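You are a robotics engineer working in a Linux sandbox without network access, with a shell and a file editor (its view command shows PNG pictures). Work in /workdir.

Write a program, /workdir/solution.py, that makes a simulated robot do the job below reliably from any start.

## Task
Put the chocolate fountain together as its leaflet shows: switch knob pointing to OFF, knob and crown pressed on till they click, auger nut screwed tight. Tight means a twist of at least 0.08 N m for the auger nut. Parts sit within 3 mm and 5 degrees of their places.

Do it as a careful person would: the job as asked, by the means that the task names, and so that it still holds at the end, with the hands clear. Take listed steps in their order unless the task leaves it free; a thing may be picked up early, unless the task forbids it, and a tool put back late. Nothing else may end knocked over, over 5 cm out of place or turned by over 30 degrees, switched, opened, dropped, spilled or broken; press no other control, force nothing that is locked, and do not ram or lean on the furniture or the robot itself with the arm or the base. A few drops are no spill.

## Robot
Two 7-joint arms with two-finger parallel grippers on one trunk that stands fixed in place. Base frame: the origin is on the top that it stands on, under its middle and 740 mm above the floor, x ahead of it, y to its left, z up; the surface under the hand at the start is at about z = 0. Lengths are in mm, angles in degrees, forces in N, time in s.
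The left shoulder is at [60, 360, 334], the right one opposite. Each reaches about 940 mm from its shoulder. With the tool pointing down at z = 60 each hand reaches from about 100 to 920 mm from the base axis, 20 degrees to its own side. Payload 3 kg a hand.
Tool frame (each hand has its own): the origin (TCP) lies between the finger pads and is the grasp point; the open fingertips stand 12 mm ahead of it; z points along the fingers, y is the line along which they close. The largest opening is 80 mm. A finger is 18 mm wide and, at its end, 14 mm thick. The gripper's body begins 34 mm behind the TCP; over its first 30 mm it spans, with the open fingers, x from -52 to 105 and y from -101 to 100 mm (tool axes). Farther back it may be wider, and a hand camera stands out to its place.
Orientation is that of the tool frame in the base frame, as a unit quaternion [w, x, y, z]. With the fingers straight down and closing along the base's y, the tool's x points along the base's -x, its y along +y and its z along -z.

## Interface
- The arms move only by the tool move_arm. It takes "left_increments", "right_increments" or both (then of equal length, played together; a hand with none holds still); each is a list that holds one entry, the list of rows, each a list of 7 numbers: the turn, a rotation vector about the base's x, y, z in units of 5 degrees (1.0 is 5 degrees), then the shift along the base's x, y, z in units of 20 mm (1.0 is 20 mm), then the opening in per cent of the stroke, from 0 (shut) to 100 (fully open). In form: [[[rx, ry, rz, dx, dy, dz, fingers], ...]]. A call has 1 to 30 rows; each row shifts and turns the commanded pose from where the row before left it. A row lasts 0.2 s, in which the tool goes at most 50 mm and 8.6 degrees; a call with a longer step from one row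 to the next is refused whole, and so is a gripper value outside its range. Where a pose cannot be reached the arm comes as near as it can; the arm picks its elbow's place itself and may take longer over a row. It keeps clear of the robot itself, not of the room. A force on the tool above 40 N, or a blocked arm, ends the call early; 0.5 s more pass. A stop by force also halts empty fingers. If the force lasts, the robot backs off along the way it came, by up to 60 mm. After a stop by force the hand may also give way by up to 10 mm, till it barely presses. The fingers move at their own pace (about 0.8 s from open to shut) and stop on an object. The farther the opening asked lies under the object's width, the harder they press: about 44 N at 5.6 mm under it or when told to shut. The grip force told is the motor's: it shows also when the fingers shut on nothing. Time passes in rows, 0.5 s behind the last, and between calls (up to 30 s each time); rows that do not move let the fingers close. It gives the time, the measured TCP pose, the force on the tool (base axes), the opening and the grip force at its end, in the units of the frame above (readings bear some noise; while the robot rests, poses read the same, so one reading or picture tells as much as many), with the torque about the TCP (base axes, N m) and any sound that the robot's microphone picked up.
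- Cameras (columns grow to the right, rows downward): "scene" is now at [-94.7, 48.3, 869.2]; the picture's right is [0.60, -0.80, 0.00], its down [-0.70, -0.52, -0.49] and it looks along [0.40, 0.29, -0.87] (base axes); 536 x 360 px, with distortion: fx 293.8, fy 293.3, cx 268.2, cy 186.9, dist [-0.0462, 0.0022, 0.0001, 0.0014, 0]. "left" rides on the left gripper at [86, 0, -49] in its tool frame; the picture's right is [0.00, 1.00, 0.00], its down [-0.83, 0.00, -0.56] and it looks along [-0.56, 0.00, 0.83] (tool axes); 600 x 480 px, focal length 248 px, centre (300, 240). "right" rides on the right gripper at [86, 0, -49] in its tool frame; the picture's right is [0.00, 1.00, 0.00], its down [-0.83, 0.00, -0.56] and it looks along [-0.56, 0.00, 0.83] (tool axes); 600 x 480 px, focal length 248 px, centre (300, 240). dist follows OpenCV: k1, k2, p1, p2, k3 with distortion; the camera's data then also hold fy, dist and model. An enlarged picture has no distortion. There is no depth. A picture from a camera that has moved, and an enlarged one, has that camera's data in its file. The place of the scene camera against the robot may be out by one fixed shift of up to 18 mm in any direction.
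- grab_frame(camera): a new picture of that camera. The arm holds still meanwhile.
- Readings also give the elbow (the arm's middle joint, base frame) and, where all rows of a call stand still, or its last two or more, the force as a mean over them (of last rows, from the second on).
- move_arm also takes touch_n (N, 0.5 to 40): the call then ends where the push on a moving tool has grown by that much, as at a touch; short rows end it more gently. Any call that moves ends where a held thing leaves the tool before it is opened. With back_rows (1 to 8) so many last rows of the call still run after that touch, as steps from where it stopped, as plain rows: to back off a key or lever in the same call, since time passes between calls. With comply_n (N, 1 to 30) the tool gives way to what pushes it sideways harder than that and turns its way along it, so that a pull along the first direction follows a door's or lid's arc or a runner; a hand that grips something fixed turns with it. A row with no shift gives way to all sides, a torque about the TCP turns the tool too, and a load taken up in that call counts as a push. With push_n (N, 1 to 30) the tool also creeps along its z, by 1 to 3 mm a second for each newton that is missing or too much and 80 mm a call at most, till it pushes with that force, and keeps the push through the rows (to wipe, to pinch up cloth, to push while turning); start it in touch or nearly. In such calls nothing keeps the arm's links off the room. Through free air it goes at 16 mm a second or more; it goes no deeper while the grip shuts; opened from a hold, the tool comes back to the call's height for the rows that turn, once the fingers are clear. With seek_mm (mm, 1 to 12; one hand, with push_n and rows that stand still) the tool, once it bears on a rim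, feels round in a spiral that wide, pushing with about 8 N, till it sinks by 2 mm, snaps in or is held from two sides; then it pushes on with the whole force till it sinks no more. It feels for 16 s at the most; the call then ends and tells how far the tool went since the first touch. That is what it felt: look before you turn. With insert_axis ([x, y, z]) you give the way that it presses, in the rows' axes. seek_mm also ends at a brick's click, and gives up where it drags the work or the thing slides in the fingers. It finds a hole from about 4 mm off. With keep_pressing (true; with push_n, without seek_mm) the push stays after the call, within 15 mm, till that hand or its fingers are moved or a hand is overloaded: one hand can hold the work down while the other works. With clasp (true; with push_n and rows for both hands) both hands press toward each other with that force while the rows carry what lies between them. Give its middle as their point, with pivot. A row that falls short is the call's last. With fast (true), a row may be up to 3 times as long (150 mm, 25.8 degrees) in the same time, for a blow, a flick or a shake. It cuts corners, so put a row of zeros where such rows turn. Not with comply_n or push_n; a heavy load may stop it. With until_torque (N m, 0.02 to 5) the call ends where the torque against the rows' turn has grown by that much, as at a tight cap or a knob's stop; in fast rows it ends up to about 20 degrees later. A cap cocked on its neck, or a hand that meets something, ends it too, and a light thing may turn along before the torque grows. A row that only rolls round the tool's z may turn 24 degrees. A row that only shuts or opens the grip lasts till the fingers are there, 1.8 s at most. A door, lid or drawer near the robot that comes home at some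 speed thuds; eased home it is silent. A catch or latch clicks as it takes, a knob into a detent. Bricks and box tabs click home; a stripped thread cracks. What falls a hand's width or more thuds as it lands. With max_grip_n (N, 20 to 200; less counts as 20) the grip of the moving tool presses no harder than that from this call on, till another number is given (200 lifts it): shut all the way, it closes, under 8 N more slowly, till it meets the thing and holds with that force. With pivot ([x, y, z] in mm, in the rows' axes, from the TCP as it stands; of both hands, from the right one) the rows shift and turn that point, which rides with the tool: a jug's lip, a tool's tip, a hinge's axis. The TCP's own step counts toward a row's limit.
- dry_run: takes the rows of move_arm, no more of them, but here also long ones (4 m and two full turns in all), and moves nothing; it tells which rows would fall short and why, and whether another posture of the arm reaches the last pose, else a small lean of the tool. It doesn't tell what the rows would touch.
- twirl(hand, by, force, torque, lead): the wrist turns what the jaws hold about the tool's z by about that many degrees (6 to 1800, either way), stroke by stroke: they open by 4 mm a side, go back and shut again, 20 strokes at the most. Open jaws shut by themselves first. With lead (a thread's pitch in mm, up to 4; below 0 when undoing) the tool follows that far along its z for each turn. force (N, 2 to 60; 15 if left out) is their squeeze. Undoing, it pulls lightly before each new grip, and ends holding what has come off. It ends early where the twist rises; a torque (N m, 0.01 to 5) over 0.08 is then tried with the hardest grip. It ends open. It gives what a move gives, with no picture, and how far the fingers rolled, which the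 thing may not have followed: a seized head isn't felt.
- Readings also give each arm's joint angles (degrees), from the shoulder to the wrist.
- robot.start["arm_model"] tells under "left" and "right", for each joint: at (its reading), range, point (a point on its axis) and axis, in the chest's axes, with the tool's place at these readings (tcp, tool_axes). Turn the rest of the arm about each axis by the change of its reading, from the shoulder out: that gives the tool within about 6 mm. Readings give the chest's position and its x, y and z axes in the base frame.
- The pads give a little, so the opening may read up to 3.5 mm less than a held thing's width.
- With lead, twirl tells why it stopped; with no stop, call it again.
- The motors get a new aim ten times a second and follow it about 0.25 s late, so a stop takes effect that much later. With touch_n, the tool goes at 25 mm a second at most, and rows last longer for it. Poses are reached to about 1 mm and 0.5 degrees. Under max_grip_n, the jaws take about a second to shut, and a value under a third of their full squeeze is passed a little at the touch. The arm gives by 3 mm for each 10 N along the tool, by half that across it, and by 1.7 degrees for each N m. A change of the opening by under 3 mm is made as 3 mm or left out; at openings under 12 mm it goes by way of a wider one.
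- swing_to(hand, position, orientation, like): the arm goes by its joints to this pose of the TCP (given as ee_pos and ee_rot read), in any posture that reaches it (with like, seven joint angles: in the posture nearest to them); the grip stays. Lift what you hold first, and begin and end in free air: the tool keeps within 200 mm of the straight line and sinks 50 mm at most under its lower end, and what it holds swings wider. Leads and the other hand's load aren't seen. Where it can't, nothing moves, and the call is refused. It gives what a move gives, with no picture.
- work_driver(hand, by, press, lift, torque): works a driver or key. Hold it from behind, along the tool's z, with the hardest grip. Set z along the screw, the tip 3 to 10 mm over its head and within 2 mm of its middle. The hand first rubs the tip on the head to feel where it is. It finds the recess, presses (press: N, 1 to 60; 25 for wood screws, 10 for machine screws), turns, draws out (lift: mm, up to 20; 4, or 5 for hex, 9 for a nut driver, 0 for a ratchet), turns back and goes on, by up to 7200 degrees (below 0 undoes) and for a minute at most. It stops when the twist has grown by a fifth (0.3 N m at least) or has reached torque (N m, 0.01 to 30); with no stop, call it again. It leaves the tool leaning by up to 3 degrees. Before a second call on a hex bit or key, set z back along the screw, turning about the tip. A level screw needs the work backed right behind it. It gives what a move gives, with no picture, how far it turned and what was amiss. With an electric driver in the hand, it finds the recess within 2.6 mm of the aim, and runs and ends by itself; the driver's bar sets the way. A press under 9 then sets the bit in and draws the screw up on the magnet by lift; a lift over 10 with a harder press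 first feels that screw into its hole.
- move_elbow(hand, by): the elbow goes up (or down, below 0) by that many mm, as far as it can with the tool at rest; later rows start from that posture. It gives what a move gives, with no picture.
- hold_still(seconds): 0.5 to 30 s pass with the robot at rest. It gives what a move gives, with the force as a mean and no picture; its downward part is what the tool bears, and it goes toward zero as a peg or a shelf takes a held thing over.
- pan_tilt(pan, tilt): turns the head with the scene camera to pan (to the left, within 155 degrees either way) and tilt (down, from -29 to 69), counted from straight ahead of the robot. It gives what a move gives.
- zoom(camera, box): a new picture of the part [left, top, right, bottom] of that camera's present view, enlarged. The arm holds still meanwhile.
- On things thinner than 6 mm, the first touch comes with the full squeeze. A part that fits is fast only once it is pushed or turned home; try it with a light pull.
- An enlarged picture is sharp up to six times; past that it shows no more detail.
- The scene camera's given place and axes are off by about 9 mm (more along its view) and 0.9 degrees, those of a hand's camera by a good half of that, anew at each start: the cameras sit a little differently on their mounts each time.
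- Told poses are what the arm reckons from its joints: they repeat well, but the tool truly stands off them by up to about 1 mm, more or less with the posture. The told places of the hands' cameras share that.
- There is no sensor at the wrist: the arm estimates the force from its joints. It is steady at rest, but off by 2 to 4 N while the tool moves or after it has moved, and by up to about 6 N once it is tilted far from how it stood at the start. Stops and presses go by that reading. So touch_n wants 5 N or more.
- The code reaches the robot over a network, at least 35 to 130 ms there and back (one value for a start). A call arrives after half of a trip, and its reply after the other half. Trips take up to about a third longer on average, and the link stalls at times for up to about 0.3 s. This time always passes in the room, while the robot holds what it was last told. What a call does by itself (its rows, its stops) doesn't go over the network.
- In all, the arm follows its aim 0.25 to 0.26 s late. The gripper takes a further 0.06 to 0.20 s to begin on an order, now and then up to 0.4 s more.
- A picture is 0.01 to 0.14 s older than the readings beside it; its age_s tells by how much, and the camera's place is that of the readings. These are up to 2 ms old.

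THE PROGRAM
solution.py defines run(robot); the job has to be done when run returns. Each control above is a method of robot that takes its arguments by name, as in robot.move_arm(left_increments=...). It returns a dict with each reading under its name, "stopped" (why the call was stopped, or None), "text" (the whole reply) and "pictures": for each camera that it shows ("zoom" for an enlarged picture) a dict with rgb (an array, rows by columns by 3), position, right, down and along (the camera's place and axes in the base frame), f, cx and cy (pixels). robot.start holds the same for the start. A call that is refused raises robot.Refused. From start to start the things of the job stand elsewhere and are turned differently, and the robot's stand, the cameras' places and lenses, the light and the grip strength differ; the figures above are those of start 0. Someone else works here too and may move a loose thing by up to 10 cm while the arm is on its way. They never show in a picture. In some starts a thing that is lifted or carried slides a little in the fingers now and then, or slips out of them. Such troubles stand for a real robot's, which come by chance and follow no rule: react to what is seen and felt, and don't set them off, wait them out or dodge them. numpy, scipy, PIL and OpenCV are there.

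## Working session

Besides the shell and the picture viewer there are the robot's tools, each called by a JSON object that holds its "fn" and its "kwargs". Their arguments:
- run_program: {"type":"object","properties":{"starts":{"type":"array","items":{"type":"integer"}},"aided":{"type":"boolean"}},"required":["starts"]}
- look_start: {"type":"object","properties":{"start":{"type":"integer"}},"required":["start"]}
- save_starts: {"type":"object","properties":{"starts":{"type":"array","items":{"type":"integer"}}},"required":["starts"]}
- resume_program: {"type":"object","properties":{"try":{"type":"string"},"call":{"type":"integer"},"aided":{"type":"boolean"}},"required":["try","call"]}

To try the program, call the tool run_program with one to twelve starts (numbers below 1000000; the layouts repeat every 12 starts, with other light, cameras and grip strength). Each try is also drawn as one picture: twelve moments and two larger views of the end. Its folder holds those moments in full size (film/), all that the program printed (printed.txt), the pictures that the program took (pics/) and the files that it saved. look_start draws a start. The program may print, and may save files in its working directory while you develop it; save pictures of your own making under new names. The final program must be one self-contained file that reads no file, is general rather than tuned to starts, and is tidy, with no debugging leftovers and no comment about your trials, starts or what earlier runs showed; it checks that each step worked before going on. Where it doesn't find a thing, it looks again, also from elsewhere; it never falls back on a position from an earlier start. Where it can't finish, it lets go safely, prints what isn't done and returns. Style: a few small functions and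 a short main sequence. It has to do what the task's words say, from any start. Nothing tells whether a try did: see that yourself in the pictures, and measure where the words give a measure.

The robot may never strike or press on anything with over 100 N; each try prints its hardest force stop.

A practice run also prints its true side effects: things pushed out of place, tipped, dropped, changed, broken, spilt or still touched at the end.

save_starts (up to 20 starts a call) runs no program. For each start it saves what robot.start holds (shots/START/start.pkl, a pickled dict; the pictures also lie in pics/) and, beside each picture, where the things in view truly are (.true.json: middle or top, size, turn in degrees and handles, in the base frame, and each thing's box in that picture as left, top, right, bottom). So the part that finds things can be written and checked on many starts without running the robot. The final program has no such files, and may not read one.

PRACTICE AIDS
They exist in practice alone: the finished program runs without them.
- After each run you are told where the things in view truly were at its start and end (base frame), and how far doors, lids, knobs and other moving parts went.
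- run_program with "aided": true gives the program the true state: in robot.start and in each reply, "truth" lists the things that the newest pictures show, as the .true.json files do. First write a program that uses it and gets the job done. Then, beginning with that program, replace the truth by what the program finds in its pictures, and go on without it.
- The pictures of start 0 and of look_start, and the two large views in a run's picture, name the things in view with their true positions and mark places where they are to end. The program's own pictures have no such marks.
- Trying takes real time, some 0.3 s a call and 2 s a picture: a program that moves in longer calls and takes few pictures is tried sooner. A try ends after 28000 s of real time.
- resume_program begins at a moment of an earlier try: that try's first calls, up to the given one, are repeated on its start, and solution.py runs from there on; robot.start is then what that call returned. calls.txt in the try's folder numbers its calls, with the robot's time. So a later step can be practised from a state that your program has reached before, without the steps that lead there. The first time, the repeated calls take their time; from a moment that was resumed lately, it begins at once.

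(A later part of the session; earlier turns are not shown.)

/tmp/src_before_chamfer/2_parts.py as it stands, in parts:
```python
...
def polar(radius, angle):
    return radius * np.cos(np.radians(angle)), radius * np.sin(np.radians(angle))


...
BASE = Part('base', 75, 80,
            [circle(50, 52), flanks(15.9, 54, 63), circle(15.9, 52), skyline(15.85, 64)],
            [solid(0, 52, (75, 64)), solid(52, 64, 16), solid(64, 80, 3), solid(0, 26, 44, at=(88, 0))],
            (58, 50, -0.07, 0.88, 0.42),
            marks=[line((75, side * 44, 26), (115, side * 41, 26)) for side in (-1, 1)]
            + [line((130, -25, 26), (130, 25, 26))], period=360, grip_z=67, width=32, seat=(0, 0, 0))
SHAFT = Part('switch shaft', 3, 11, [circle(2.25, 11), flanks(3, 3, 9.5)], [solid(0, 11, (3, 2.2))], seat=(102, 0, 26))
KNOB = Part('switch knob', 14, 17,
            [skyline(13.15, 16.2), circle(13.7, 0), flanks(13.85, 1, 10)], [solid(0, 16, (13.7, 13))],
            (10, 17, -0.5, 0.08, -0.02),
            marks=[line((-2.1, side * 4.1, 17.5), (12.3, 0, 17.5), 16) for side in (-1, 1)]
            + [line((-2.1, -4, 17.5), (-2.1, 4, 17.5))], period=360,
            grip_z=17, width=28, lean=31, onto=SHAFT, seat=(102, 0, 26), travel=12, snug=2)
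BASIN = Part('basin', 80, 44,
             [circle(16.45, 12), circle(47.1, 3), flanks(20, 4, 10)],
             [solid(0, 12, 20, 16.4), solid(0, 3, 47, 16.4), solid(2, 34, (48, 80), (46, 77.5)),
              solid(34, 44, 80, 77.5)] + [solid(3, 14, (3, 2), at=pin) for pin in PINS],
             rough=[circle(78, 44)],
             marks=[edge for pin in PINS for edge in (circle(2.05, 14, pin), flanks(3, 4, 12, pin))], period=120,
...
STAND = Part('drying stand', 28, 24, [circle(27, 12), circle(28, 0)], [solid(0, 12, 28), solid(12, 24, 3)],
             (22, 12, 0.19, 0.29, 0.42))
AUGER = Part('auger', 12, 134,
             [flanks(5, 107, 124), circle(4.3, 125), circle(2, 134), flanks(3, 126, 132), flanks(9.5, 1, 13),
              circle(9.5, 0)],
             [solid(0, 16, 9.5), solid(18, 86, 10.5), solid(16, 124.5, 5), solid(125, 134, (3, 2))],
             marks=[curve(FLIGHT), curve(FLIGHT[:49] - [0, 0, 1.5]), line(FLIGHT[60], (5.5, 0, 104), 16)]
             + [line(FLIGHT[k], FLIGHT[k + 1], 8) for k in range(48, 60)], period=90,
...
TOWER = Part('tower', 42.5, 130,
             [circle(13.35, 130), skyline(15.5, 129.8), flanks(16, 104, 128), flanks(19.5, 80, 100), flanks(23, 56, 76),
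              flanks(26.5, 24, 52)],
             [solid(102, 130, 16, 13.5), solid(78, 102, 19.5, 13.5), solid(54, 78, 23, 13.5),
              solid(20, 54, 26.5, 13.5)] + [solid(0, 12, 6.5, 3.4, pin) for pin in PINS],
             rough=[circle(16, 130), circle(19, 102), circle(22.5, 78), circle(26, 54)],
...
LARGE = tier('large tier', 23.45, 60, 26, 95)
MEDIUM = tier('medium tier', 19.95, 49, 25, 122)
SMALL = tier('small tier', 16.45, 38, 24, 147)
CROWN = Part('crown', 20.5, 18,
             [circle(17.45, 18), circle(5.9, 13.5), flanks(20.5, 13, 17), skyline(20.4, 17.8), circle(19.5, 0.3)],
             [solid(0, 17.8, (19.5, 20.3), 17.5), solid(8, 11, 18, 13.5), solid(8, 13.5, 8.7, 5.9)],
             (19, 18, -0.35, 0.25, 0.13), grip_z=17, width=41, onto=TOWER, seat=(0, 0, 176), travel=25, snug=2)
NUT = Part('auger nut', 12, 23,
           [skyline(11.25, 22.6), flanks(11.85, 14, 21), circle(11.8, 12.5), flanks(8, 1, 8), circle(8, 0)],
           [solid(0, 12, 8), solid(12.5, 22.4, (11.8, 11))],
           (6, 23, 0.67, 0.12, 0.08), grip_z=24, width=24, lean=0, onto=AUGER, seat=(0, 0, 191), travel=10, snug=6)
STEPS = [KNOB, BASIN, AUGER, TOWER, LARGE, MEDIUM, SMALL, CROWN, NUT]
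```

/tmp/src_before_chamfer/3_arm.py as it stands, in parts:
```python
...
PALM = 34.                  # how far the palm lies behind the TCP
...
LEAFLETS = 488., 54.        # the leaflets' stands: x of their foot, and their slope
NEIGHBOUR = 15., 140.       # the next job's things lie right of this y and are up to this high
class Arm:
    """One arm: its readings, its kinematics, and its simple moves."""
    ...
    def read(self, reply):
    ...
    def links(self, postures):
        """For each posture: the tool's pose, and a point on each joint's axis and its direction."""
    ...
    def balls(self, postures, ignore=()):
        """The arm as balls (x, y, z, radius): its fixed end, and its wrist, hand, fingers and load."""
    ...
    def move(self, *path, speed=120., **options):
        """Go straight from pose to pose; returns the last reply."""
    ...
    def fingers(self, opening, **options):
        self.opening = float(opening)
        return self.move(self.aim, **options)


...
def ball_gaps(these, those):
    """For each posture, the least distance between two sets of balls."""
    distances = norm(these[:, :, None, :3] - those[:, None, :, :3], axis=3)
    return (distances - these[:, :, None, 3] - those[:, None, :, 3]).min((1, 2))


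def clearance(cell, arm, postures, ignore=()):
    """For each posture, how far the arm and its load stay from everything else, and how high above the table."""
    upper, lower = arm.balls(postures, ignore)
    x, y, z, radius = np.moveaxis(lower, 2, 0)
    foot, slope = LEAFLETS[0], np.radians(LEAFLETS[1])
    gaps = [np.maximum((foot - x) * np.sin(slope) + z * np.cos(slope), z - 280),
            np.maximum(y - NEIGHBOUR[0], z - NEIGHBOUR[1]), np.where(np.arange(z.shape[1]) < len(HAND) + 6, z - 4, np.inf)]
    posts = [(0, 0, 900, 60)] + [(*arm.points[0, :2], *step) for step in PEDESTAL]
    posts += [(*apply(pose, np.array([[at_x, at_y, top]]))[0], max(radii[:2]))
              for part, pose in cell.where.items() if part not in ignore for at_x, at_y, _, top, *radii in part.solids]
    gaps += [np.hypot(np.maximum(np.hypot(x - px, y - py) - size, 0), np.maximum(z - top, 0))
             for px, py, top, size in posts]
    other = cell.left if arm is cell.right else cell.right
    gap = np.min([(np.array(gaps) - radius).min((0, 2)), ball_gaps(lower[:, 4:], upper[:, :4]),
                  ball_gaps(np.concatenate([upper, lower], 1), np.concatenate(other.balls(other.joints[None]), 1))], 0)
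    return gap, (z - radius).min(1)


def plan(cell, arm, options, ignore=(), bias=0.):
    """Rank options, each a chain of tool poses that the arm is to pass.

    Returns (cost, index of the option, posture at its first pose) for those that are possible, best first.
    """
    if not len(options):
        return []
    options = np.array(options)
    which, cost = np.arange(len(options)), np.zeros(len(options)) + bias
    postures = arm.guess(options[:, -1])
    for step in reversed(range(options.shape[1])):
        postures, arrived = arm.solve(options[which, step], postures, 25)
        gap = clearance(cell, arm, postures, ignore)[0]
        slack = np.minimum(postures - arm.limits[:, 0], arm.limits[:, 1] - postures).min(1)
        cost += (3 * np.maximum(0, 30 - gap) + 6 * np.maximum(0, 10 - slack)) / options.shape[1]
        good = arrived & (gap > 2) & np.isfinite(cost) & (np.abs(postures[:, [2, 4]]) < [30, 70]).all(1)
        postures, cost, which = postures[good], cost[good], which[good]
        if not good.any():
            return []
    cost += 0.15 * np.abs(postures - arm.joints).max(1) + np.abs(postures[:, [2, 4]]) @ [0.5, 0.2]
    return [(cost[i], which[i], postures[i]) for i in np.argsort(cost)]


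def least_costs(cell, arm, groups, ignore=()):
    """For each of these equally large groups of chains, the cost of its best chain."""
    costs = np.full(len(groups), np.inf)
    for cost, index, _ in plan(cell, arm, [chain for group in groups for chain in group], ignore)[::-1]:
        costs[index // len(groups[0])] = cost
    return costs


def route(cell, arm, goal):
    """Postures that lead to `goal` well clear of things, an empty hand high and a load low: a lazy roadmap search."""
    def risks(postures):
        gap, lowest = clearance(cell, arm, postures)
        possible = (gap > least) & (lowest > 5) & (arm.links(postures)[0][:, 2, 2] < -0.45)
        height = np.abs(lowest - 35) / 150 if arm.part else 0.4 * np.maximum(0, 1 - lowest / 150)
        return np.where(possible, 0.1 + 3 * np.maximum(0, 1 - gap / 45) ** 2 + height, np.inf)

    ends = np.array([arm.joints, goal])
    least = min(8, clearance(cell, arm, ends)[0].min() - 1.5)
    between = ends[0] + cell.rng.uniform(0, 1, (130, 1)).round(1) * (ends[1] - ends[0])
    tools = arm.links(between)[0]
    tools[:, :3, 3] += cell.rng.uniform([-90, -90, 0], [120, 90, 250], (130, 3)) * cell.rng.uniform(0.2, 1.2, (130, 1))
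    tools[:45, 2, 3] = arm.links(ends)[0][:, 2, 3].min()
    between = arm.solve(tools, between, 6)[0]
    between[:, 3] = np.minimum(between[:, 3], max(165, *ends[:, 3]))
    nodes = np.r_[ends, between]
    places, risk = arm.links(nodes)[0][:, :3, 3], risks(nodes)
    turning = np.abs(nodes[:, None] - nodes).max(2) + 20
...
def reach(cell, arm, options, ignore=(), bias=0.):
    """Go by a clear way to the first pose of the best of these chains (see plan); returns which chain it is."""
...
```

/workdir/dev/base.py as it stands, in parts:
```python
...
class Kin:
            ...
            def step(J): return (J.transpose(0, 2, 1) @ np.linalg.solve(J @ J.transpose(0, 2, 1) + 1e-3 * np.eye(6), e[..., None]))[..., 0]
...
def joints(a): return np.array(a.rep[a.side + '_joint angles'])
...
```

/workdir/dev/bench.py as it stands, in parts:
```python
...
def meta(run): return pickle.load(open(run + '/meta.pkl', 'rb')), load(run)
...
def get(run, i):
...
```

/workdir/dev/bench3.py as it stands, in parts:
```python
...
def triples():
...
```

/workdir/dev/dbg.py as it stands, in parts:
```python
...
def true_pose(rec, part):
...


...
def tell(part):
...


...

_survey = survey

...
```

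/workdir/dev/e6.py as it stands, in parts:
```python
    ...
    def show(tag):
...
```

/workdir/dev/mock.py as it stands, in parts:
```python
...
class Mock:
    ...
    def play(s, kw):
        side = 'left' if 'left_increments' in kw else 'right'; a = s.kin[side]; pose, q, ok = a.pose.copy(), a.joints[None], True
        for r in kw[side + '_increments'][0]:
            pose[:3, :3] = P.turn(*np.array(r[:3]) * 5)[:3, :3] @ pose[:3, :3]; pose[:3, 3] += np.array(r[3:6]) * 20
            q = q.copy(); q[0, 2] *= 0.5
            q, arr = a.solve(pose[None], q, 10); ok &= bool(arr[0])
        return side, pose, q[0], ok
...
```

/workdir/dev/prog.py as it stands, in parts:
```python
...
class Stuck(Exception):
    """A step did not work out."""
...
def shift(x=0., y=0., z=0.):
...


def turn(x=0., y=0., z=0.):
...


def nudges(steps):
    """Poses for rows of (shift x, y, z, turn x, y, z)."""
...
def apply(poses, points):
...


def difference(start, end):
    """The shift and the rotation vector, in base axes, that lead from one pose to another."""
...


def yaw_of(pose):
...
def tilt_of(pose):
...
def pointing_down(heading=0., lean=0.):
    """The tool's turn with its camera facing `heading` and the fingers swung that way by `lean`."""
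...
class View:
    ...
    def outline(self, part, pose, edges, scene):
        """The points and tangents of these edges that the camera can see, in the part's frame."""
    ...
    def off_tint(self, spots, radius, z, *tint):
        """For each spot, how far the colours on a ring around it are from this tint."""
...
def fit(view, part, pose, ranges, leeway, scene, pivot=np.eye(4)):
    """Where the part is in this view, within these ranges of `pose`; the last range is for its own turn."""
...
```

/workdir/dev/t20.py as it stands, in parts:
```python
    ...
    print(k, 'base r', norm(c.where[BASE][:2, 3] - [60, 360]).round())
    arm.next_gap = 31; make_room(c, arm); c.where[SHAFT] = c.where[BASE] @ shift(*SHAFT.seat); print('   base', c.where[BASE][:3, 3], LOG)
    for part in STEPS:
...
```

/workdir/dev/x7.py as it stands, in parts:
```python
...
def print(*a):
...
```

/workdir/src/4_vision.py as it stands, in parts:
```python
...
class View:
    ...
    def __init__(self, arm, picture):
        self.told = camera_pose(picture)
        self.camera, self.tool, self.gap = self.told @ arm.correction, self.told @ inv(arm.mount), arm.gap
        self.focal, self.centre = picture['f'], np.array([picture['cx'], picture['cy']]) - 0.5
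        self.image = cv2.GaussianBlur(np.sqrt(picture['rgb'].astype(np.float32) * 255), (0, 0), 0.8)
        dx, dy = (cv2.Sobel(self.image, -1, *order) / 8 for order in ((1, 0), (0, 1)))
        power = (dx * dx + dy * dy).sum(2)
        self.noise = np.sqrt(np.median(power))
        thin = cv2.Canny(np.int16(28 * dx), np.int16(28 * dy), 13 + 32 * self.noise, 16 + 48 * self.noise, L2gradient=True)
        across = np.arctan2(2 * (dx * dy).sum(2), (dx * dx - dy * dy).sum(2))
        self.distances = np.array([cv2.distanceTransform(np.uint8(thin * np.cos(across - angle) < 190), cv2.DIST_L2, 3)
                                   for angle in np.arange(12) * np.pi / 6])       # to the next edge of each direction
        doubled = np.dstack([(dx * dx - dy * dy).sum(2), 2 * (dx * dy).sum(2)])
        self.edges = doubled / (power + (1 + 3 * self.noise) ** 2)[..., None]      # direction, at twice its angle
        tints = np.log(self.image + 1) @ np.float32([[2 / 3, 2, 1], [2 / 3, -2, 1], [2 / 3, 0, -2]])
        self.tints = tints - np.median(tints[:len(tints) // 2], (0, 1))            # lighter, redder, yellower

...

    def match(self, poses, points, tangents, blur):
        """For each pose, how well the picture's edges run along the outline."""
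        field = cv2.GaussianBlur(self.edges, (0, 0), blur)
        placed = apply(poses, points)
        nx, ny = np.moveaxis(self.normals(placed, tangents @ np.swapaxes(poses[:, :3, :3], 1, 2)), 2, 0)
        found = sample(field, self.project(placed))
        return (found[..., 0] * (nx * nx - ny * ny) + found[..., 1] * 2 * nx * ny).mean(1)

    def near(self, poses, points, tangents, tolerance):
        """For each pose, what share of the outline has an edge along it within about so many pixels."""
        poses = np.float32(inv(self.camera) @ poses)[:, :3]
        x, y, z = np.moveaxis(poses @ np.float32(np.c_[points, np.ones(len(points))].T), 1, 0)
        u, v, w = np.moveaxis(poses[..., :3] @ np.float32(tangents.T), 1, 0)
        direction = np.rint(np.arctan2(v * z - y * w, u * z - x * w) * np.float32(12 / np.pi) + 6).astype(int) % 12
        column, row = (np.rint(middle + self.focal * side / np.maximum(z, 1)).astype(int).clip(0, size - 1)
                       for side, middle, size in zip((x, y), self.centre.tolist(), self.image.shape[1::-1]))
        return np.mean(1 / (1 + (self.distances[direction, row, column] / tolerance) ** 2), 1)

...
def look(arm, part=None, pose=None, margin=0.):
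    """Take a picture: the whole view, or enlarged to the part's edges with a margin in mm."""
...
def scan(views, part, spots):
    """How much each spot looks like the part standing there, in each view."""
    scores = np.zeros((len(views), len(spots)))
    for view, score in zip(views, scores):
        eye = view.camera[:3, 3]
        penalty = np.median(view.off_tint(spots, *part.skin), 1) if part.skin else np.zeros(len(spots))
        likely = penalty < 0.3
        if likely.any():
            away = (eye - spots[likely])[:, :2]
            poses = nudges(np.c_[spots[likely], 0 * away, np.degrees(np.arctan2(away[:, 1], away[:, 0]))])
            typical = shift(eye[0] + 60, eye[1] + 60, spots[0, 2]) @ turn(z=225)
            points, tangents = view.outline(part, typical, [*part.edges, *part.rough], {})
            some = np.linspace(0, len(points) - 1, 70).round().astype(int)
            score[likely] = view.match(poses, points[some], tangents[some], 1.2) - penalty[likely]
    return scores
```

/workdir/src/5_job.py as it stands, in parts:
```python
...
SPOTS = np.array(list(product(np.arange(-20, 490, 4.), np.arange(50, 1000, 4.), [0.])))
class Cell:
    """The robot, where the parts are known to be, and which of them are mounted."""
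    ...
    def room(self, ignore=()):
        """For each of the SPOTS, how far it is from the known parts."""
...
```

```bash
cd /workdir/dev; cat > bench4.py <<'E'
"""true and false merits of the survey scan"""
from bench3 import *
def scan2(views, part, spots, tol, kind):
    scores = np.zeros((len(views), len(spots)))
    for view, score in zip(views, scores):
        eye = view.camera[:3, 3]
        penalty = np.median(view.off_tint(spots, *part.skin), 1) if part.skin else np.zeros(len(spots))
        likely = penalty < 0.3
        if likely.any():
            away = (eye - spots[likely])[:, :2]
            poses = P.nudges(np.c_[spots[likely], 0 * away, np.degrees(np.arctan2(away[:, 1], away[:, 0]))])
            typical = shift(eye[0] + 60, eye[1] + 60, spots[0, 2]) @ turn(z=225)
            points, tangents = view.outline(part, typical, [*part.edges, *part.rough], {})
            some = np.linspace(0, len(points) - 1, 70).round().astype(int)
            score[likely] = getattr(view, kind)(poses, points[some], tangents[some], tol) - penalty[likely]
    return scores
VAR = [(1.2, 'match'), (1.5, 'near'), (2.2, 'near')]
def one(a):
    run, k = a; M, ms = meta(run)
    cal = M['cal']['left'] if k else np.eye(4)
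    views = [view(m, cal) for m in ms[k:k + 3]]
    T = {}
    for m in ms[:k + 3]:
        t = m['truth'] or []
        for x in (t['things'] if isinstance(t, dict) else t): T[x['name']] = x
    if not T: return []
    cell = P.Cell.__new__(P.Cell)
    true = {p: true_pose(T, p) for p in (P.BASE, P.STAND, *P.STEPS) if NAMES.get(p.name, p.name) in T}
    mounted = [P.BASE] + [p for p in P.STEPS if p in true and true[p][2, 3] > 20]
    cell.where = {} if P.BASIN not in mounted else {p: true[p] for p in mounted}; out = []
    for p in (P.BASE, P.BASIN, P.LARGE, P.MEDIUM, P.SMALL, P.TOWER, P.STAND, P.CROWN, P.NUT, P.KNOB):
        if p not in true or p in cell.where or p in mounted[1:] or T[NAMES.get(p.name, p.name)]['tilt'] > 3: continue
        spots = P.SPOTS[cell.room() > 0.6 * p.radius]; d = norm(spots[:, :2] - true[p][:2, 3], axis=1); row = []
        for tol, kind in VAR:
            sc = scan2(views, p, spots, tol, kind); merit = [0.3, 0.7] @ np.sort(sc, 0)[-2:]
            for sel in (d < 16, d > p.radius + 25):
                b = np.where(sel, merit, -9).argmax(); row.append(merit[b])
                if tol == 1.5: row.append(P.fit(views[sc[:, b].argmax()], p, shift(*spots[b]), [4, 4, 0, 0, 0, 0], [2, 2, 0, 0, 0], cell.where)[1])
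        out.append((p.name, row)); cell.where[p] = true[p]
    return out
if __name__ == '__main__':
    cv2.setNumThreads(1)
    R = sum(Pool(2).map(one, list(triples())[::int(sys.argv[1])], 2), [])
    for n in sorted({r[0] for r in R}):
        E = np.array([r[1] for r in R if r[0] == n])
        print(f'{n:13s} {len(E)}', ' | '.join(f'{l} true>{np.percentile(E[:, a], 0):.2f}/{np.percentile(E[:, a], 10):.2f} false<{E[:, b].max():.2f} gap {(E[:, a] - E[:, b]).min():.2f}' for l, a, b in (('old', 0, 1), ('1.5', 2, 4), ('2.2', 6, 7), ('share', 3, 5))))
E
export OMP_NUM_THREADS=1 OPENBLAS_NUM_THREADS=1; time python3 bench4.py 4
```

```text
auger nut     40 old true>0.60/0.65 false<0.35 gap 0.34 | 1.5 true>0.56/0.67 false<0.53 gap 0.15 | 2.2 true>0.70/0.78 false<0.62 gap 0.17 | share true>0.81/0.92 false<0.87 gap -0.02
base          20 old true>0.62/0.64 false<0.00 gap 0.62 | 1.5 true>0.57/0.58 false<0.00 gap 0.57 | 2.2 true>0.66/0.69 false<0.00 gap 0.66 | share true>0.93/0.96 false<0.00 gap 0.93
basin         20 old true>0.63/0.68 false<0.39 gap 0.31 | 1.5 true>0.72/0.76 false<0.41 gap 0.35 | 2.2 true>0.82/0.85 false<0.48 gap 0.37 | share true>0.88/0.90 false<0.85 gap 0.06
crown         39 old true>0.40/0.43 false<0.25 gap 0.26 | 1.5 true>0.52/0.58 false<0.32 gap 0.28 | 2.2 true>0.64/0.69 false<0.42 gap 0.28 | share true>0.68/0.74 false<0.93 gap -0.16
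drying stand  41 old true>0.45/0.49 false<0.00 gap 0.45 | 1.5 true>0.58/0.60 false<0.06 gap 0.58 | 2.2 true>0.69/0.71 false<0.13 gap 0.63 | share true>0.70/0.81 false<0.00 gap 0.70
large tier    30 old true>0.52/0.56 false<0.17 gap 0.42 | 1.5 true>0.62/0.66 false<0.28 gap 0.46 | 2.2 true>0.72/0.76 false<0.37 gap 0.45 | share true>0.65/0.74 false<0.48 gap 0.29
medium tier   35 old true>0.49/0.51 false<0.05 gap 0.49 | 1.5 true>0.53/0.63 false<0.18 gap 0.50 | 2.2 true>0.65/0.73 false<0.25 gap 0.53 | share true>0.69/0.81 false<0.91 gap -0.06
small tier    36 old true>0.42/0.49 false<0.06 gap 0.42 | 1.5 true>0.48/0.59 false<0.17 gap 0.46 | 2.2 true>0.60/0.69 false<0.23 gap 0.50 | share true>0.69/0.78 false<0.75 gap 0.05
switch knob   13 old true>0.41/0.46 false<0.42 gap 0.05 | 1.5 true>0.56/0.60 false<0.52 gap 0.16 | 2.2 true>0.69/0.71 false<0.60 gap 0.20 | share true>0.92/0.95 false<1.00 gap -0.03
tower         26 old true>0.44/0.47 false<0.36 gap 0.18 | 1.5 true>0.57/0.62 false<0.46 gap 0.17 | 2.2 true>0.68/0.73 false<0.55 gap 0.19 | share true>0.66/0.68 false<0.69 gap 0.01
real	3m12.578s
user	5m44.306s
sys	0m24.814s
```

```bash
cd /workdir; python3 - <<'E'
p='src/4_vision.py'; s=open(p).read()
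a=s.index('        doubled = np.dstack'); b=s.index('        tints = np.log')
s=s[:a]+s[b:]
a=s.index('    def match('); b=s.index('    def near(')
s=s[:a]+s[b:]
s=s.replace("view.match(poses, points[some], tangents[some], 1.2)","view.near(poses, points[some], tangents[some], 2.2)")
s=s.replace("""        power = (dx * dx + dy * dy).sum(2)
        self.noise = np.sqrt(np.median(power))
""","""        self.noise = np.sqrt(np.median((dx * dx + dy * dy).sum(2)))
""")
open(p,'w').write(s)

p='src/3_arm.py'; s=open(p).read()
s=s.replace('''    """For each posture, how far the arm and its load stay from everything else, and how high above the table."""''','''    """For each posture, how far the arm and its load stay from each other thing, and how high above the table."""''')
s=s.replace('''    gap = np.min([(np.array(gaps) - radius).min((0, 2)), ball_gaps(lower[:, 4:], upper[:, :4]),
                  ball_gaps(np.concatenate([upper, lower], 1), np.concatenate(other.balls(other.joints[None]), 1))], 0)
    return gap, (z - radius).min(1)
''','''    own = [ball_gaps(lower[:, 4:], upper[:, :4]),
           ball_gaps(np.concatenate([upper, lower], 1), np.concatenate(other.balls(other.joints[None]), 1))]
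    return np.r_[(np.array(gaps) - radius).min(2), own].T, (z - radius).min(1)
''')
s=s.replace("        gap = clearance(cell, arm, postures, ignore)[0]\n","        gap = clearance(cell, arm, postures, ignore)[0].min(1)\n")
s=s.replace('''        gap, lowest = clearance(cell, arm, postures)
        possible = (gap > least) & (lowest > 5) & (arm.links(postures)[0][:, 2, 2] < -0.45)
''','''        gaps, lowest = clearance(cell, arm, postures)
        possible = (gaps > least).all(1) & (lowest > 5) & (arm.links(postures)[0][:, 2, 2] < flattest)
''')
s=s.replace("np.maximum(0, 1 - gap / 45) ** 2","np.maximum(0, 1 - gaps.min(1) / 45) ** 2")
s=s.replace('''    least = min(8, clearance(cell, arm, ends)[0].min() - 1.5)
''','''    least = np.minimum(8, clearance(cell, arm, ends)[0].min(0) - 1.5)
    flattest = max(-0.45, *arm.links(ends)[0][:, 2, 2] + 0.15)
''')
open(p,'w').write(s)
E
grep -n "" src/5_job.py | sed -n '1,12p' >/dev/null; cat > src/5_job.py <<'E'


# ---------------------------------------------------------------- finding the parts

PARKING = {'left': shift(200, 780, 350) @ pointing_down(60), 'right': shift(400, -260, 400) @ pointing_down(0)}
LOOKOUTS = [shift(325, y, 325) @ pointing_down(0, -20) for y in (270, 480, 720)]
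SLIDE = [5, 1.5, 7, 4, 14, 8], [2, 1, 2, 1, 3]      # how far a part may slide in the fingers: range and leeway
SPOTS = np.array(list(product(np.arange(-20, 490, 4.), np.arange(50, 1000, 4.), [0.])))


class Cell:
    """The robot, where the parts are known to be, and which of them are mounted."""

    def __init__(self, robot):
        self.robot, self.rng = robot, np.random.default_rng(0)
        self.left, self.right = Arm(robot, 'left'), Arm(robot, 'right')
        self.where, self.mounted, self.views = {}, [BASE, SHAFT], []

    def room(self, ignore=()):
        """For each of the SPOTS, how far it is from the known parts."""
        return np.min([np.full(len(SPOTS), np.inf)]
                      + [norm(SPOTS[:, :2] - apply(pose, np.array([[x, y, 0]]))[:, :2], axis=1) - outer
                         for part, pose in self.where.items() if part not in ignore
                         for x, y, _, _, outer, *_ in part.solids], 0)

    def seat(self, part):
        """Where a part belongs; the auger is keyed to the base's drive, which stands through the basin."""
        place = self.where[part.onto][:3, 3] + [0, 0, part.seat[2] - part.onto.seat[2]]
        return shift(*place) @ turn(z=yaw_of(self.where[BASE if part is AUGER else part.onto]))

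    def threaded(self, part):
        """Whether a loose part is somewhere on the way down to its seat."""
        return part.onto is not None and norm((self.where[part] - self.seat(part))[:2, 3]) < 15

    def scene(self, arm):
        """Everything that may hide an edge from this arm's camera."""
        return {**self.where, arm.part: arm.pose @ arm.held} if arm.part else self.where


def park(cell, arm):
    reach(cell, arm, [[PARKING[arm.side]]])


def overlook(cell, arm, point, heading):
    """Bring the hand down to a point, as upright and as near this heading as it can."""
    ways = list(product((0, 12, 24, 36, 48), (0, -30, 30, -60, 60)))
    reach(cell, arm, [[shift(*point) @ turn(z=yaw_from_arm(arm, point)) @ turn(y=lean)
                       @ pointing_down(heading + angle)] for lean, angle in ways], bias=np.abs(ways) @ [3, 2])


def yaw_from_arm(arm, point):
    return np.degrees(np.arctan2(*(point - arm.points[0])[1::-1]))


def locate(cell, part, z=0.):
    """Find a standing part in the survey pictures; None if they do not show it."""
    spots = SPOTS[cell.room() > 0.6 * part.radius] + [0, 0, z]
    scores = scan(cell.views, part, spots)
    merit = [0.3, 0.7] @ np.sort(scores, 0)[-2:]
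    best = merit.argmax()
    if merit[best] < 0.45:
        return None
    return fit(cell.views[scores[:, best].argmax()], part, shift(*spots[best]), [4, 4, 0, 0, 0, 180],
               [2, 2, 0, 0, 0], cell.where)[0]


def survey(cell, spread=0.):
    """Look over the table and note what stands on it; `spread` varies the places to look from."""
    arm, views = cell.left, {}
    for index in (0, 1, 2) if arm.pose[1, 3] < 480 else (2, 1, 0):
        aside = shift(*spread * cell.rng.uniform([0, -70, 0], [60, 70, 70]))
        reach(cell, arm, [[aside @ LOOKOUTS[index] @ turn(z=spread * cell.rng.uniform(-25, 25))]])
        views[index] = look(arm)
    known, cell.where, cell.views = cell.where, {}, [views[index] for index in range(3)]
    shown = BASIN if BASIN in cell.mounted else BASE
    pose = locate(cell, shown, shown.seat[2])
    if pose is None or shown in known and norm((pose - known[shown])[:2, 3]) < 15:
        cell.where = {part: known[part] for part in cell.mounted if part in known}
    elif shown is BASE:
        cell.where = {part: pose @ shift(*part.seat) for part in cell.mounted}
    else:
        cell.where = {part: shift(*(pose - known[BASIN])[:2, 3]) @ known[part] for part in cell.mounted}
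    for part in (BASIN, LARGE, MEDIUM, SMALL, TOWER, STAND, CROWN, NUT, KNOB):
        if part not in cell.mounted and (pose := locate(cell, part)) is not None:
            cell.where[part] = pose
    if AUGER not in cell.mounted and STAND in cell.where:
        cell.where[AUGER] = cell.where[STAND] @ shift(z=12)


def find(cell, part):
    """Survey the table, from other places too if the part does not show."""
    for spread in (0, 1, 1):
        survey(cell, spread)
        if part in cell.where:
            return
    raise Stuck(f'the {part.name} is not to be seen')


def examine(cell, arm, part, ranges, leeway=(2, 2, 1, 0, 0)):
    """Measure a part's pose in an enlarged picture."""
    view = look(arm, part, cell.where[part], max(ranges[:3]) + 2)
    pose, share = fit(view, part, cell.where[part], ranges, leeway, cell.scene(arm))
    if share < 0.6:
        raise Stuck(f'the {part.name} is not where it was expected')
    cell.where[part] = pose
    return view


def calibrate(cell, arm):
    """Find how the camera truly sits on the hand: seen from all sides, the base must come out at one place."""
    start, sightings = cell.where[BASE][:3, 3].copy(), []
    for height, heading in (110, -90), (110, 90), (230, 90), (230, -90):
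        overlook(cell, arm, start + [0, 0, height], heading)
        view = examine(cell, arm, BASE, [25, 25, 20, 0, 0, 15], (9, 9, 9, 0, 0))
        sightings.append((view.told, inv(view.camera) @ cell.where[BASE]))

    def scatter(values):
        places = [(told @ nudges(values[:6]) @ local)[:3, 3] - [*values[6:], 0] for told, local in sightings]
        return np.r_[np.ravel(places), values[:3] / 60, values[3:6] / 3]

    result = least_squares(scatter, [0] * 6 + [*start[:2]])
    if np.abs(result.fun).max() > 2:
        raise Stuck('the base moved while the camera was being calibrated')
    arm.correction = nudges(result.x[:6])
    mean = np.mean([told @ arm.correction @ local for told, local in sightings], 0)
    cell.where[BASE] = shift(*result.x[6:]) @ turn(z=yaw_of(mean))


# ---------------------------------------------------------------- handling

def approach(part, tool):
    """The tool with its fingertips well above the part, and at this grip."""
    return [shift(z=part.height - part.grip_z + 37) @ tool, tool]


def lowest(cell, part, held):
    """The tool's pose with the part on its seat, or as near to it as the auger's tip lets the palm come."""
    tool = cell.seat(part) @ inv(held)
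    if AUGER in cell.mounted:
        tool[2, 3] = max(tool[2, 3], cell.where[AUGER][2, 3] + AUGER.height + 2 - PALM)
    return tool


def feeds(cell, part, held):
    """For each way that the part fits: the tool drawn aside to see the seat, above the seat, and on it."""
    chains = []
    for angle in np.arange(0, 360, part.period or 30):
        above = shift(z=part.travel + 12) @ cell.seat(part) @ turn(z=angle) @ inv(held)
        aside = shift(*-(part.radius + 12) * (part is not BASIN) * above[:2, 0], 25) @ above
        chains.append([aside, above, shift(z=3) @ lowest(cell, part, held @ turn(z=-angle))])
    return chains


def beneath(cell, part):
    return [other for other in cell.mounted if other.seat[:2] == part.seat[:2]]


def ring(part, lean):
    """Grips from all round a part, in its frame, with the hand leaning that far from its axis."""
    z = part.grip_z - max(0, abs(lean) - 55) / 10
    return [shift(z=z) @ pointing_down(heading, -lean) @ shift(z=-min(abs(lean), 55) / 11)
            for heading in range(0, 360, 60 if part is BASIN else 6 if abs(lean) > 40 else 15)]


def mounting_grips(cell, arm, part):
    """The grips by which the arm can mount a part, and what each costs."""
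    holds, costs = [], []
    for lean in (lean for lean in (0, 8, 19, 31) if lean <= part.lean):
        grips = ring(part, lean)
        groups = [feeds(cell, part, inv(grip)) for grip in (grips if part.period else grips[:1])]
        holds += grips
        costs += [*np.full(len(grips), 1.5 * lean) + 2 * least_costs(cell, arm, groups, [part, *beneath(cell, part)])]
    return np.array(holds)[np.isfinite(costs)], np.array(costs)[np.isfinite(costs)]


def any_grips(cell, part):
    """The grips by which a part may be moved, whichever way up it lies, and what each costs."""
    tilt = tilt_of(cell.where[part])
    leans = (0, 8, 19, 31, 41, 48, 55) if tilt < 45 else tilt + np.array([-28, -22, -15, -8, 0, 15, 30, 45])
    grips = [(grip, 1.5 * lean) for lean in leans if lean <= 8 or part is not BASIN for grip in ring(part, lean)]
    return tuple(map(np.array, zip(*grips)))


def hover(cell, arm, part, holds, costs):
    """Bring the open hand over a part and, if it stands, look closely; returns the grip that the hand is set for."""
    arm.fingers(part.width + 12)
    z = cell.where[part][2, 3]
    for turned in (15,) if part is BASE else (180, 15) if part.period else (0,):
        grip = holds[reach(cell, arm, [approach(part, cell.where[part] @ grip) for grip in holds], [part], costs)]
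        if tilt_of(cell.where[part]) > 1:
            break
        examine(cell, arm, part, [10, 10, 0, 0, 0, turned])
        cell.where[part][2, 3] = z
    return grip


def grasp(cell, arm, part, holds, costs):
    """Grip a part in the best of these ways."""
    grip = hover(cell, arm, part, holds, costs)
    above, tool = approach(part, cell.where[part] @ grip)
    arm.move(above)
    if arm.move(tool, speed=25, touch_n=7)['stopped']:
        raise Stuck(f'the fingers met something beside the {part.name}')
    arm.fingers(0)
    if abs(arm.gap - part.width + 1) > 3.5:
        raise Stuck(f'the fingers did not close on the {part.name}')
    arm.part, arm.held = part, inv(grip)


def pick(cell, arm, part, holds, costs):
    """Grip a part and lift it free."""
    grasp(cell, arm, part, holds, costs)
    above = approach(part, arm.aim)[0]
    if cell.threaded(part):
        above[2, 3] = arm.aim[2, 3] + part.seat[2] + part.travel + 20 - cell.where[part][2, 3]
    del cell.where[part]
    arm.move(above, above, speed=40)


def check_hold(arm):
    """Measure how the part sits in the fingers."""
    part = arm.part
    view = look(arm, part, arm.pose @ arm.held, 8)
    pose, share = fit(view, part, view.tool @ arm.held, *SLIDE, {}, inv(arm.held))
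    if share < 0.66:
        raise Stuck(f'the {part.name} is not in the fingers as it was gripped')
    arm.held = inv(view.tool) @ pose


def release(cell, arm):
    """Open the fingers and draw them up."""
    part, arm.part = arm.part, None
    cell.where[part] = arm.pose @ arm.held
    arm.fingers(part.width + 12)
    arm.move(approach(part, arm.aim)[0], speed=50)


def free_spots(cell, part):
    """A few bare places on the table with room for the part and the hand, the handiest first."""
    bare = np.min([view.off_tint(SPOTS, part.radius + 12, 0, 0, 0, 0).max(1) for view in cell.views], 0) < 0.3
    room = np.min([cell.room(), LEAFLETS[0] - 50 - SPOTS[:, 0], SPOTS[:, 1] - NEIGHBOUR[0] - 100], 0) - part.radius
    reach_out = norm(SPOTS[:, :2] - cell.left.points[0, :2], axis=1)
    merit = np.minimum(room, 50) - 0.1 * np.abs(reach_out - 420)
    spots, left = [], bare & (room > 12) & (reach_out > 300)
    while left.any() and len(spots) < 5:
        spots.append(SPOTS[left][merit[left].argmax()])
        left &= norm(SPOTS - spots[-1], axis=1) > 45
    return spots


def resting(part, pose):
    """This pose, raised or lowered till the part touches the table."""
    rims = [(x + dx, y + dy, z) for x, y, low, high, *radii in part.solids for z, radius in zip((low, high), radii)
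            for dx, dy in zip(*polar(radius, np.arange(0, 360, 30)))]
    return shift(z=-apply(pose, np.array(rims))[:, 2].min()) @ pose


def set_down(cell, arm):
    """Stand the held part where the hand can take it again for mounting, as upright as the hand can get it."""
    part = arm.part
    places = [shift(*spot) @ turn(z=angle) for spot in free_spots(cell, part) for angle in range(0, 360, 30)]
    costs = np.arange(len(places)) // 12 * 10.
    if part is KNOB:
        holds = mounting_grips(cell, arm, part)[0]
        costs += np.minimum(200, least_costs(cell, arm, [[[place @ grip] for grip in holds] for place in places], [part]))
    lean = tilt_of(turn(x=180) @ arm.held)
    axis = np.cross(inv(arm.held)[:3, 2], [0, 0, -1])
    tilts = np.unique([0, *np.maximum(0, lean - np.array([75, 63, 58, 54, 48, 40]))])
    poses = [resting(part, place @ turn(*tilt * axis / (norm(axis) + 1e-9))) for tilt in tilts for place in places]
    chains = [approach(part, shift(z=3) @ pose @ inv(arm.held)) for pose in poses]
    index = reach(cell, arm, chains, bias=np.add.outer(20 * tilts, costs).ravel())
    arm.move(shift(z=7) @ chains[index][1], speed=40)
    arm.move(shift(z=-5) @ chains[index][1], speed=8, touch_n=6)
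    release(cell, arm)
    cell.where[part] = places[index % len(places)]


def fetch(cell, arm, part):
    """Get a part into the hand; one that cannot be gripped fit for mounting is first moved to a better place."""
    ways = mounting_grips(cell, arm, part)
    for _ in range(2):
        try:
            return pick(cell, arm, part, *ways)
        except OutOfReach:
            pick(cell, arm, part, *any_grips(cell, part))
            set_down(cell, arm)
    pick(cell, arm, part, *ways)


def make_room(cell, arm):
    """Slide the base outward if it stands too near the arm for an upright hand."""
    start = cell.where[BASE][:3, 3]
    reach_out = norm(SPOTS[:, :2] - arm.points[0, :2], axis=1)
    if norm(start[:2] - arm.points[0, :2]) > 315:
        return
    crowding = 5 * np.maximum(0, 335 - reach_out) + 3 * np.maximum(0, 95 - cell.room([BASE, SHAFT]))
    slide = shift(*SPOTS[np.argmin(norm(SPOTS - start, axis=1) + crowding)] - start)
    holds, costs = any_grips(cell, BASE)
    costs += least_costs(cell, arm, [[[slide @ tool]] for tool in cell.where[BASE] @ holds], [BASE])
    grasp(cell, arm, BASE, holds, costs)
    arm.move(slide @ arm.aim, speed=25)
    release(cell, arm)
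    calibrate(cell, arm)


# ---------------------------------------------------------------- mounting

def feed(cell, arm):
    """Line the held part up with its seat and lower it there, till it is free no more."""
    part = arm.part
    check_hold(arm)
    index = reach(cell, arm, feeds(cell, part, arm.held), beneath(cell, part))
    if part is not BASIN:       # which hides its seat
        examine(cell, arm, part.onto, [6, 6, 0, 0, 0, 15 * (part.onto is BASIN)])
    arm.move(*[feeds(cell, part, arm.held)[index][1]] * 2, speed=60)
    check_hold(arm)
    if part is NUT and (tilt_of(turn(x=180) @ arm.held) > 3 or norm(arm.held[:2, 3]) > 2.5):
        raise Stuck('the auger nut is askew in the fingers')
    _, above, goal = feeds(cell, part, arm.held)[index]
    arm.move(*[shift(z=-9) @ above] * 2, speed=30)
    arm.move(shift(z=part.snug - 2) @ goal, speed=14, touch_n=12)
    if arm.pose[2, 3] > goal[2, 3] + part.snug:
        arm.move(above, speed=30)
        raise Stuck(f'the {part.name} does not go on')


def press(arm):
    """Push the held part down till it clicks."""
    start, rest, heard = arm.aim, arm.force[2], None
    while not heard and arm.force[2] - rest < 33 and arm.aim[2, 3] > start[2, 3] - 20:
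        heard = arm.move(shift(z=-1.2) @ arm.aim, speed=6).get('heard')
    arm.move(shift(z=max(0, arm.force[2] - rest) / 3.3) @ arm.aim, speed=10)
    if not heard:
        raise Stuck(f'the {arm.part.name} did not click')


def screw(arm):
    """Turn the held nut down till it is tight."""
    arm.move(shift(z=-5) @ arm.aim, speed=4, touch_n=5)
    for _ in range(6):
        reply = arm.read(arm.robot.twirl(hand=arm.side, by=1800, force=20, torque=0.13, lead=1))
        arm.aim = arm.pose
        if 'twist' in (reply['stopped'] or ''):
            return


def tap(cell, arm, part):
    """Free a tier that has jammed on the tower by a touch on the high side of its skirt."""
    high = np.degrees(np.arctan2(*-cell.where[part][1::-1, 2]))
    rise = cell.where[part][2, 3] - part.seat[2] + 0.8 * part.radius * np.sin(np.radians(tilt_of(cell.where[part])))
    ways = list(product(range(-60, 61, 20), (15, 30, 45), (0, 90, 180, 270)))
    ends = [shift(*cell.seat(part)[:3, 3]) @ turn(z=high + angle) @ shift(0.8 * part.radius, 0, 10) @ turn(y=lean)
            @ pointing_down(heading) @ shift(z=-15) for angle, lean, heading in ways]
    arm.fingers(0)
    index = reach(cell, arm, [[shift(z=rise + 20) @ end, end] for end in ends], [part], np.abs(ways) @ [2, 0, 0])
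    start = arm.aim
    arm.move(ends[index], speed=15, touch_n=7)
    arm.move(start, speed=40)
    arm.fingers(80)
    overlook(cell, arm, cell.seat(part)[:3, 3] * [1, 1, 0] + [0, 0, 225], 90)


def seated(cell, arm, part):
    """See whether the part sits on its seat."""
    seat = cell.seat(part)
    cell.where[part] = shift(*seat[:3, 3]) @ turn(z=yaw_of(cell.where[part]))
    examine(cell, arm, part, [4, 4, 25, 12, 12, 0] if part in TIERS else [3, 3, 6, 0, 0, 10], (2, 2, 3, 1, 1))
    offset, spin = difference(seat, cell.where[part])
    return norm(offset) < 2.7 and tilt_of(cell.where[part]) < 3 and (part is not KNOB or abs(spin[2]) < 4)


def verify(cell, arm, part):
    """Note the part as mounted once it is seen on its seat."""
    taps = 3 * (part in TIERS)
    while not seated(cell, arm, part):
        if not taps:
            raise Stuck(f'the {part.name} does not sit right')
        tap(cell, arm, part)
        taps -= 1
    cell.where[part] = shift(*cell.where[part][:2, 3], part.seat[2]) @ turn(z=yaw_of(cell.where[part]))
    cell.mounted.append(part)


def install(cell, arm, part):
    if arm.part:
        set_down(cell, arm)
    find(cell, part)
    if part is BASIN:
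        hover(cell, arm, BASE, *any_grips(cell, BASE))
    fetch(cell, arm, part)
    feed(cell, arm)
    if part in (KNOB, CROWN):
        press(arm)
    if part is NUT:
        screw(arm)
    release(cell, arm)
    verify(cell, arm, part)


def prepare(cell, arm, part):
    find(cell, part)
    calibrate(cell, arm)
    make_room(cell, arm)
    cell.where[SHAFT] = cell.where[BASE] @ shift(*SHAFT.seat)


def persist(cell, step, part):
    """Do a step; after a mishap, get the hand clear and try again."""
    arm = cell.left
    for tries_left in reversed(range(4)):
        try:
            return step(cell, arm, part)
        except Stuck as trouble:
            print(f'Trouble: {trouble}.')
            if not tries_left:
                raise
        if not arm.part:
            arm.fingers(min(80, part.width + 12))
        arm.move(shift(z=30) @ arm.aim, speed=50)


def run(robot):
    cell = Cell(robot)
    try:
        park(cell, cell.right)
        persist(cell, prepare, BASE)
        for part in STEPS:
            persist(cell, install, part)
    except Stuck:
        print('Not done:', ', '.join(part.name for part in STEPS if part not in cell.mounted))
    park(cell, cell.left)
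E
sed -i 's/^STEPS = \[KNOB, BASIN, AUGER, TOWER, LARGE, MEDIUM, SMALL, CROWN, NUT\]/TIERS = [LARGE, MEDIUM, SMALL]\nSTEPS = [KNOB, BASIN, AUGER, TOWER, *TIERS, CROWN, NUT]/' src/2_parts.py
python3 - <<'E'
s=open('/workdir/dev/dbg.py').read()
a=s.index('_survey = survey')
s=s[:a]+'''_find = find


def find(cell, wanted):
    try:
        _find(cell, wanted)
    finally:
        tell(wanted)
        print('   survey:', {p.name: cell.where[p][:2, 3].round().astype(int).tolist() for p in (BASE, wanted) if p in cell.where}, 'missing', [p.name for p in STEPS if p not in cell.where])
'''
open('/workdir/dev/dbg.py','w').write(s)
s=open('/workdir/dev/t20.py').read()
s=s.replace("arm.next_gap = 31; make_room","prog.calibrate = lambda *a: None; arm.next_gap = 31; make_room")
open('/workdir/dev/t20.py','w').write(s)
s=open('/workdir/dev/mock.py').read()
s=s.replace("q[0, 2] *= 0.5","q[0, 2] *= 0.97")
open('/workdir/dev/mock.py','w').write(s)
E
dev/build.sh dev/dbg.py dev/x7.py; cd dev; export OMP_NUM_THREADS=1 OPENBLAS_NUM_THREADS=1; (timeout 550 python3 t20.py 8 1 0 2 4 5 > /tmp/a.txt 2>&1 &  timeout 550 python3 t20.py 6 3 7 9 10 11 > /tmp/b.txt 2>&1; wait); cat /tmp/a.txt /tmp/b.txt | grep  "FAIL\|knob\|medium\|Err"; grep -c FAIL /tmp/a.txt /tmp/b.txt
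```

```text
1265 solution.py
   switch knob ['48/167', '48/167', '48/114', '31/156', '31/155', '31/157'] 6s
   medium tier ['41/166', '41/120', '8/146', '8/146'] 4s
   switch knob ['48/164', '48/164', '48/124', '31/144', '31/144', '31/161'] 5s
   medium tier ['41/164', '41/120', '8/146', '8/146'] 3s
   switch knob ['55/165', '55/165', '55/120', '31/146', '31/146', '31/164'] 5s
   medium tier ['48/165', '48/114', '8/146', '8/149'] 5s
   switch knob ['31/168', '31/168', '31/131', '31/136', '31/136', '31/160'] 4s
   medium tier ['48/166', '48/114', '8/146', '8/145'] 3s
   switch knob ['55/163', '55/163', '55/107', '31/144', '31/144', '31/160'] 5s
   medium tier ['41/163', '41/120', '8/146', '8/145'] 3s
   switch knob ['55/163', '55/164', '55/108', '31/156', '31/156', '31/159'] 6s
   medium tier ['41/162', '41/120', '8/146', '8/145'] 2s
   switch knob ['55/164', '55/164', '55/112', '19/149', '19/149', '19/169'] 4s
   medium tier ['31/168', '31/128', '0/151', '0/150'] 2s
   switch knob ['48/168', '48/168', '48/121', '19/139', '19/139', '19/167'] 5s
   medium tier ['48/164', '48/114', '0/151', '0/150'] 3s
   switch knob ['41/167', '41/168', '41/137', '31/131', '31/131', '31/161'] 5s
   medium tier ['55/164', '55/107', '8/146', '8/146'] 4s
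   switch knob ['31/168', '31/168', '31/137', '31/139', '31/139', '31/160'] 4s
   medium tier ['41/167', '41/120', '8/146', '8/145'] 3s
   switch knob ['31/170', '31/170', '31/137', '31/136', '31/136', '31/159'] 4s
   medium tier ['41/166', '41/120', '0/150', '0/150'] 4s
   switch knob ['31/162', '31/163', '31/129', '31/156', '31/156', '31/161'] 7s
   medium tier ['48/165', '48/114', '0/150', '0/150'] 3s
/tmp/a.txt:0
/tmp/b.txt:0
```

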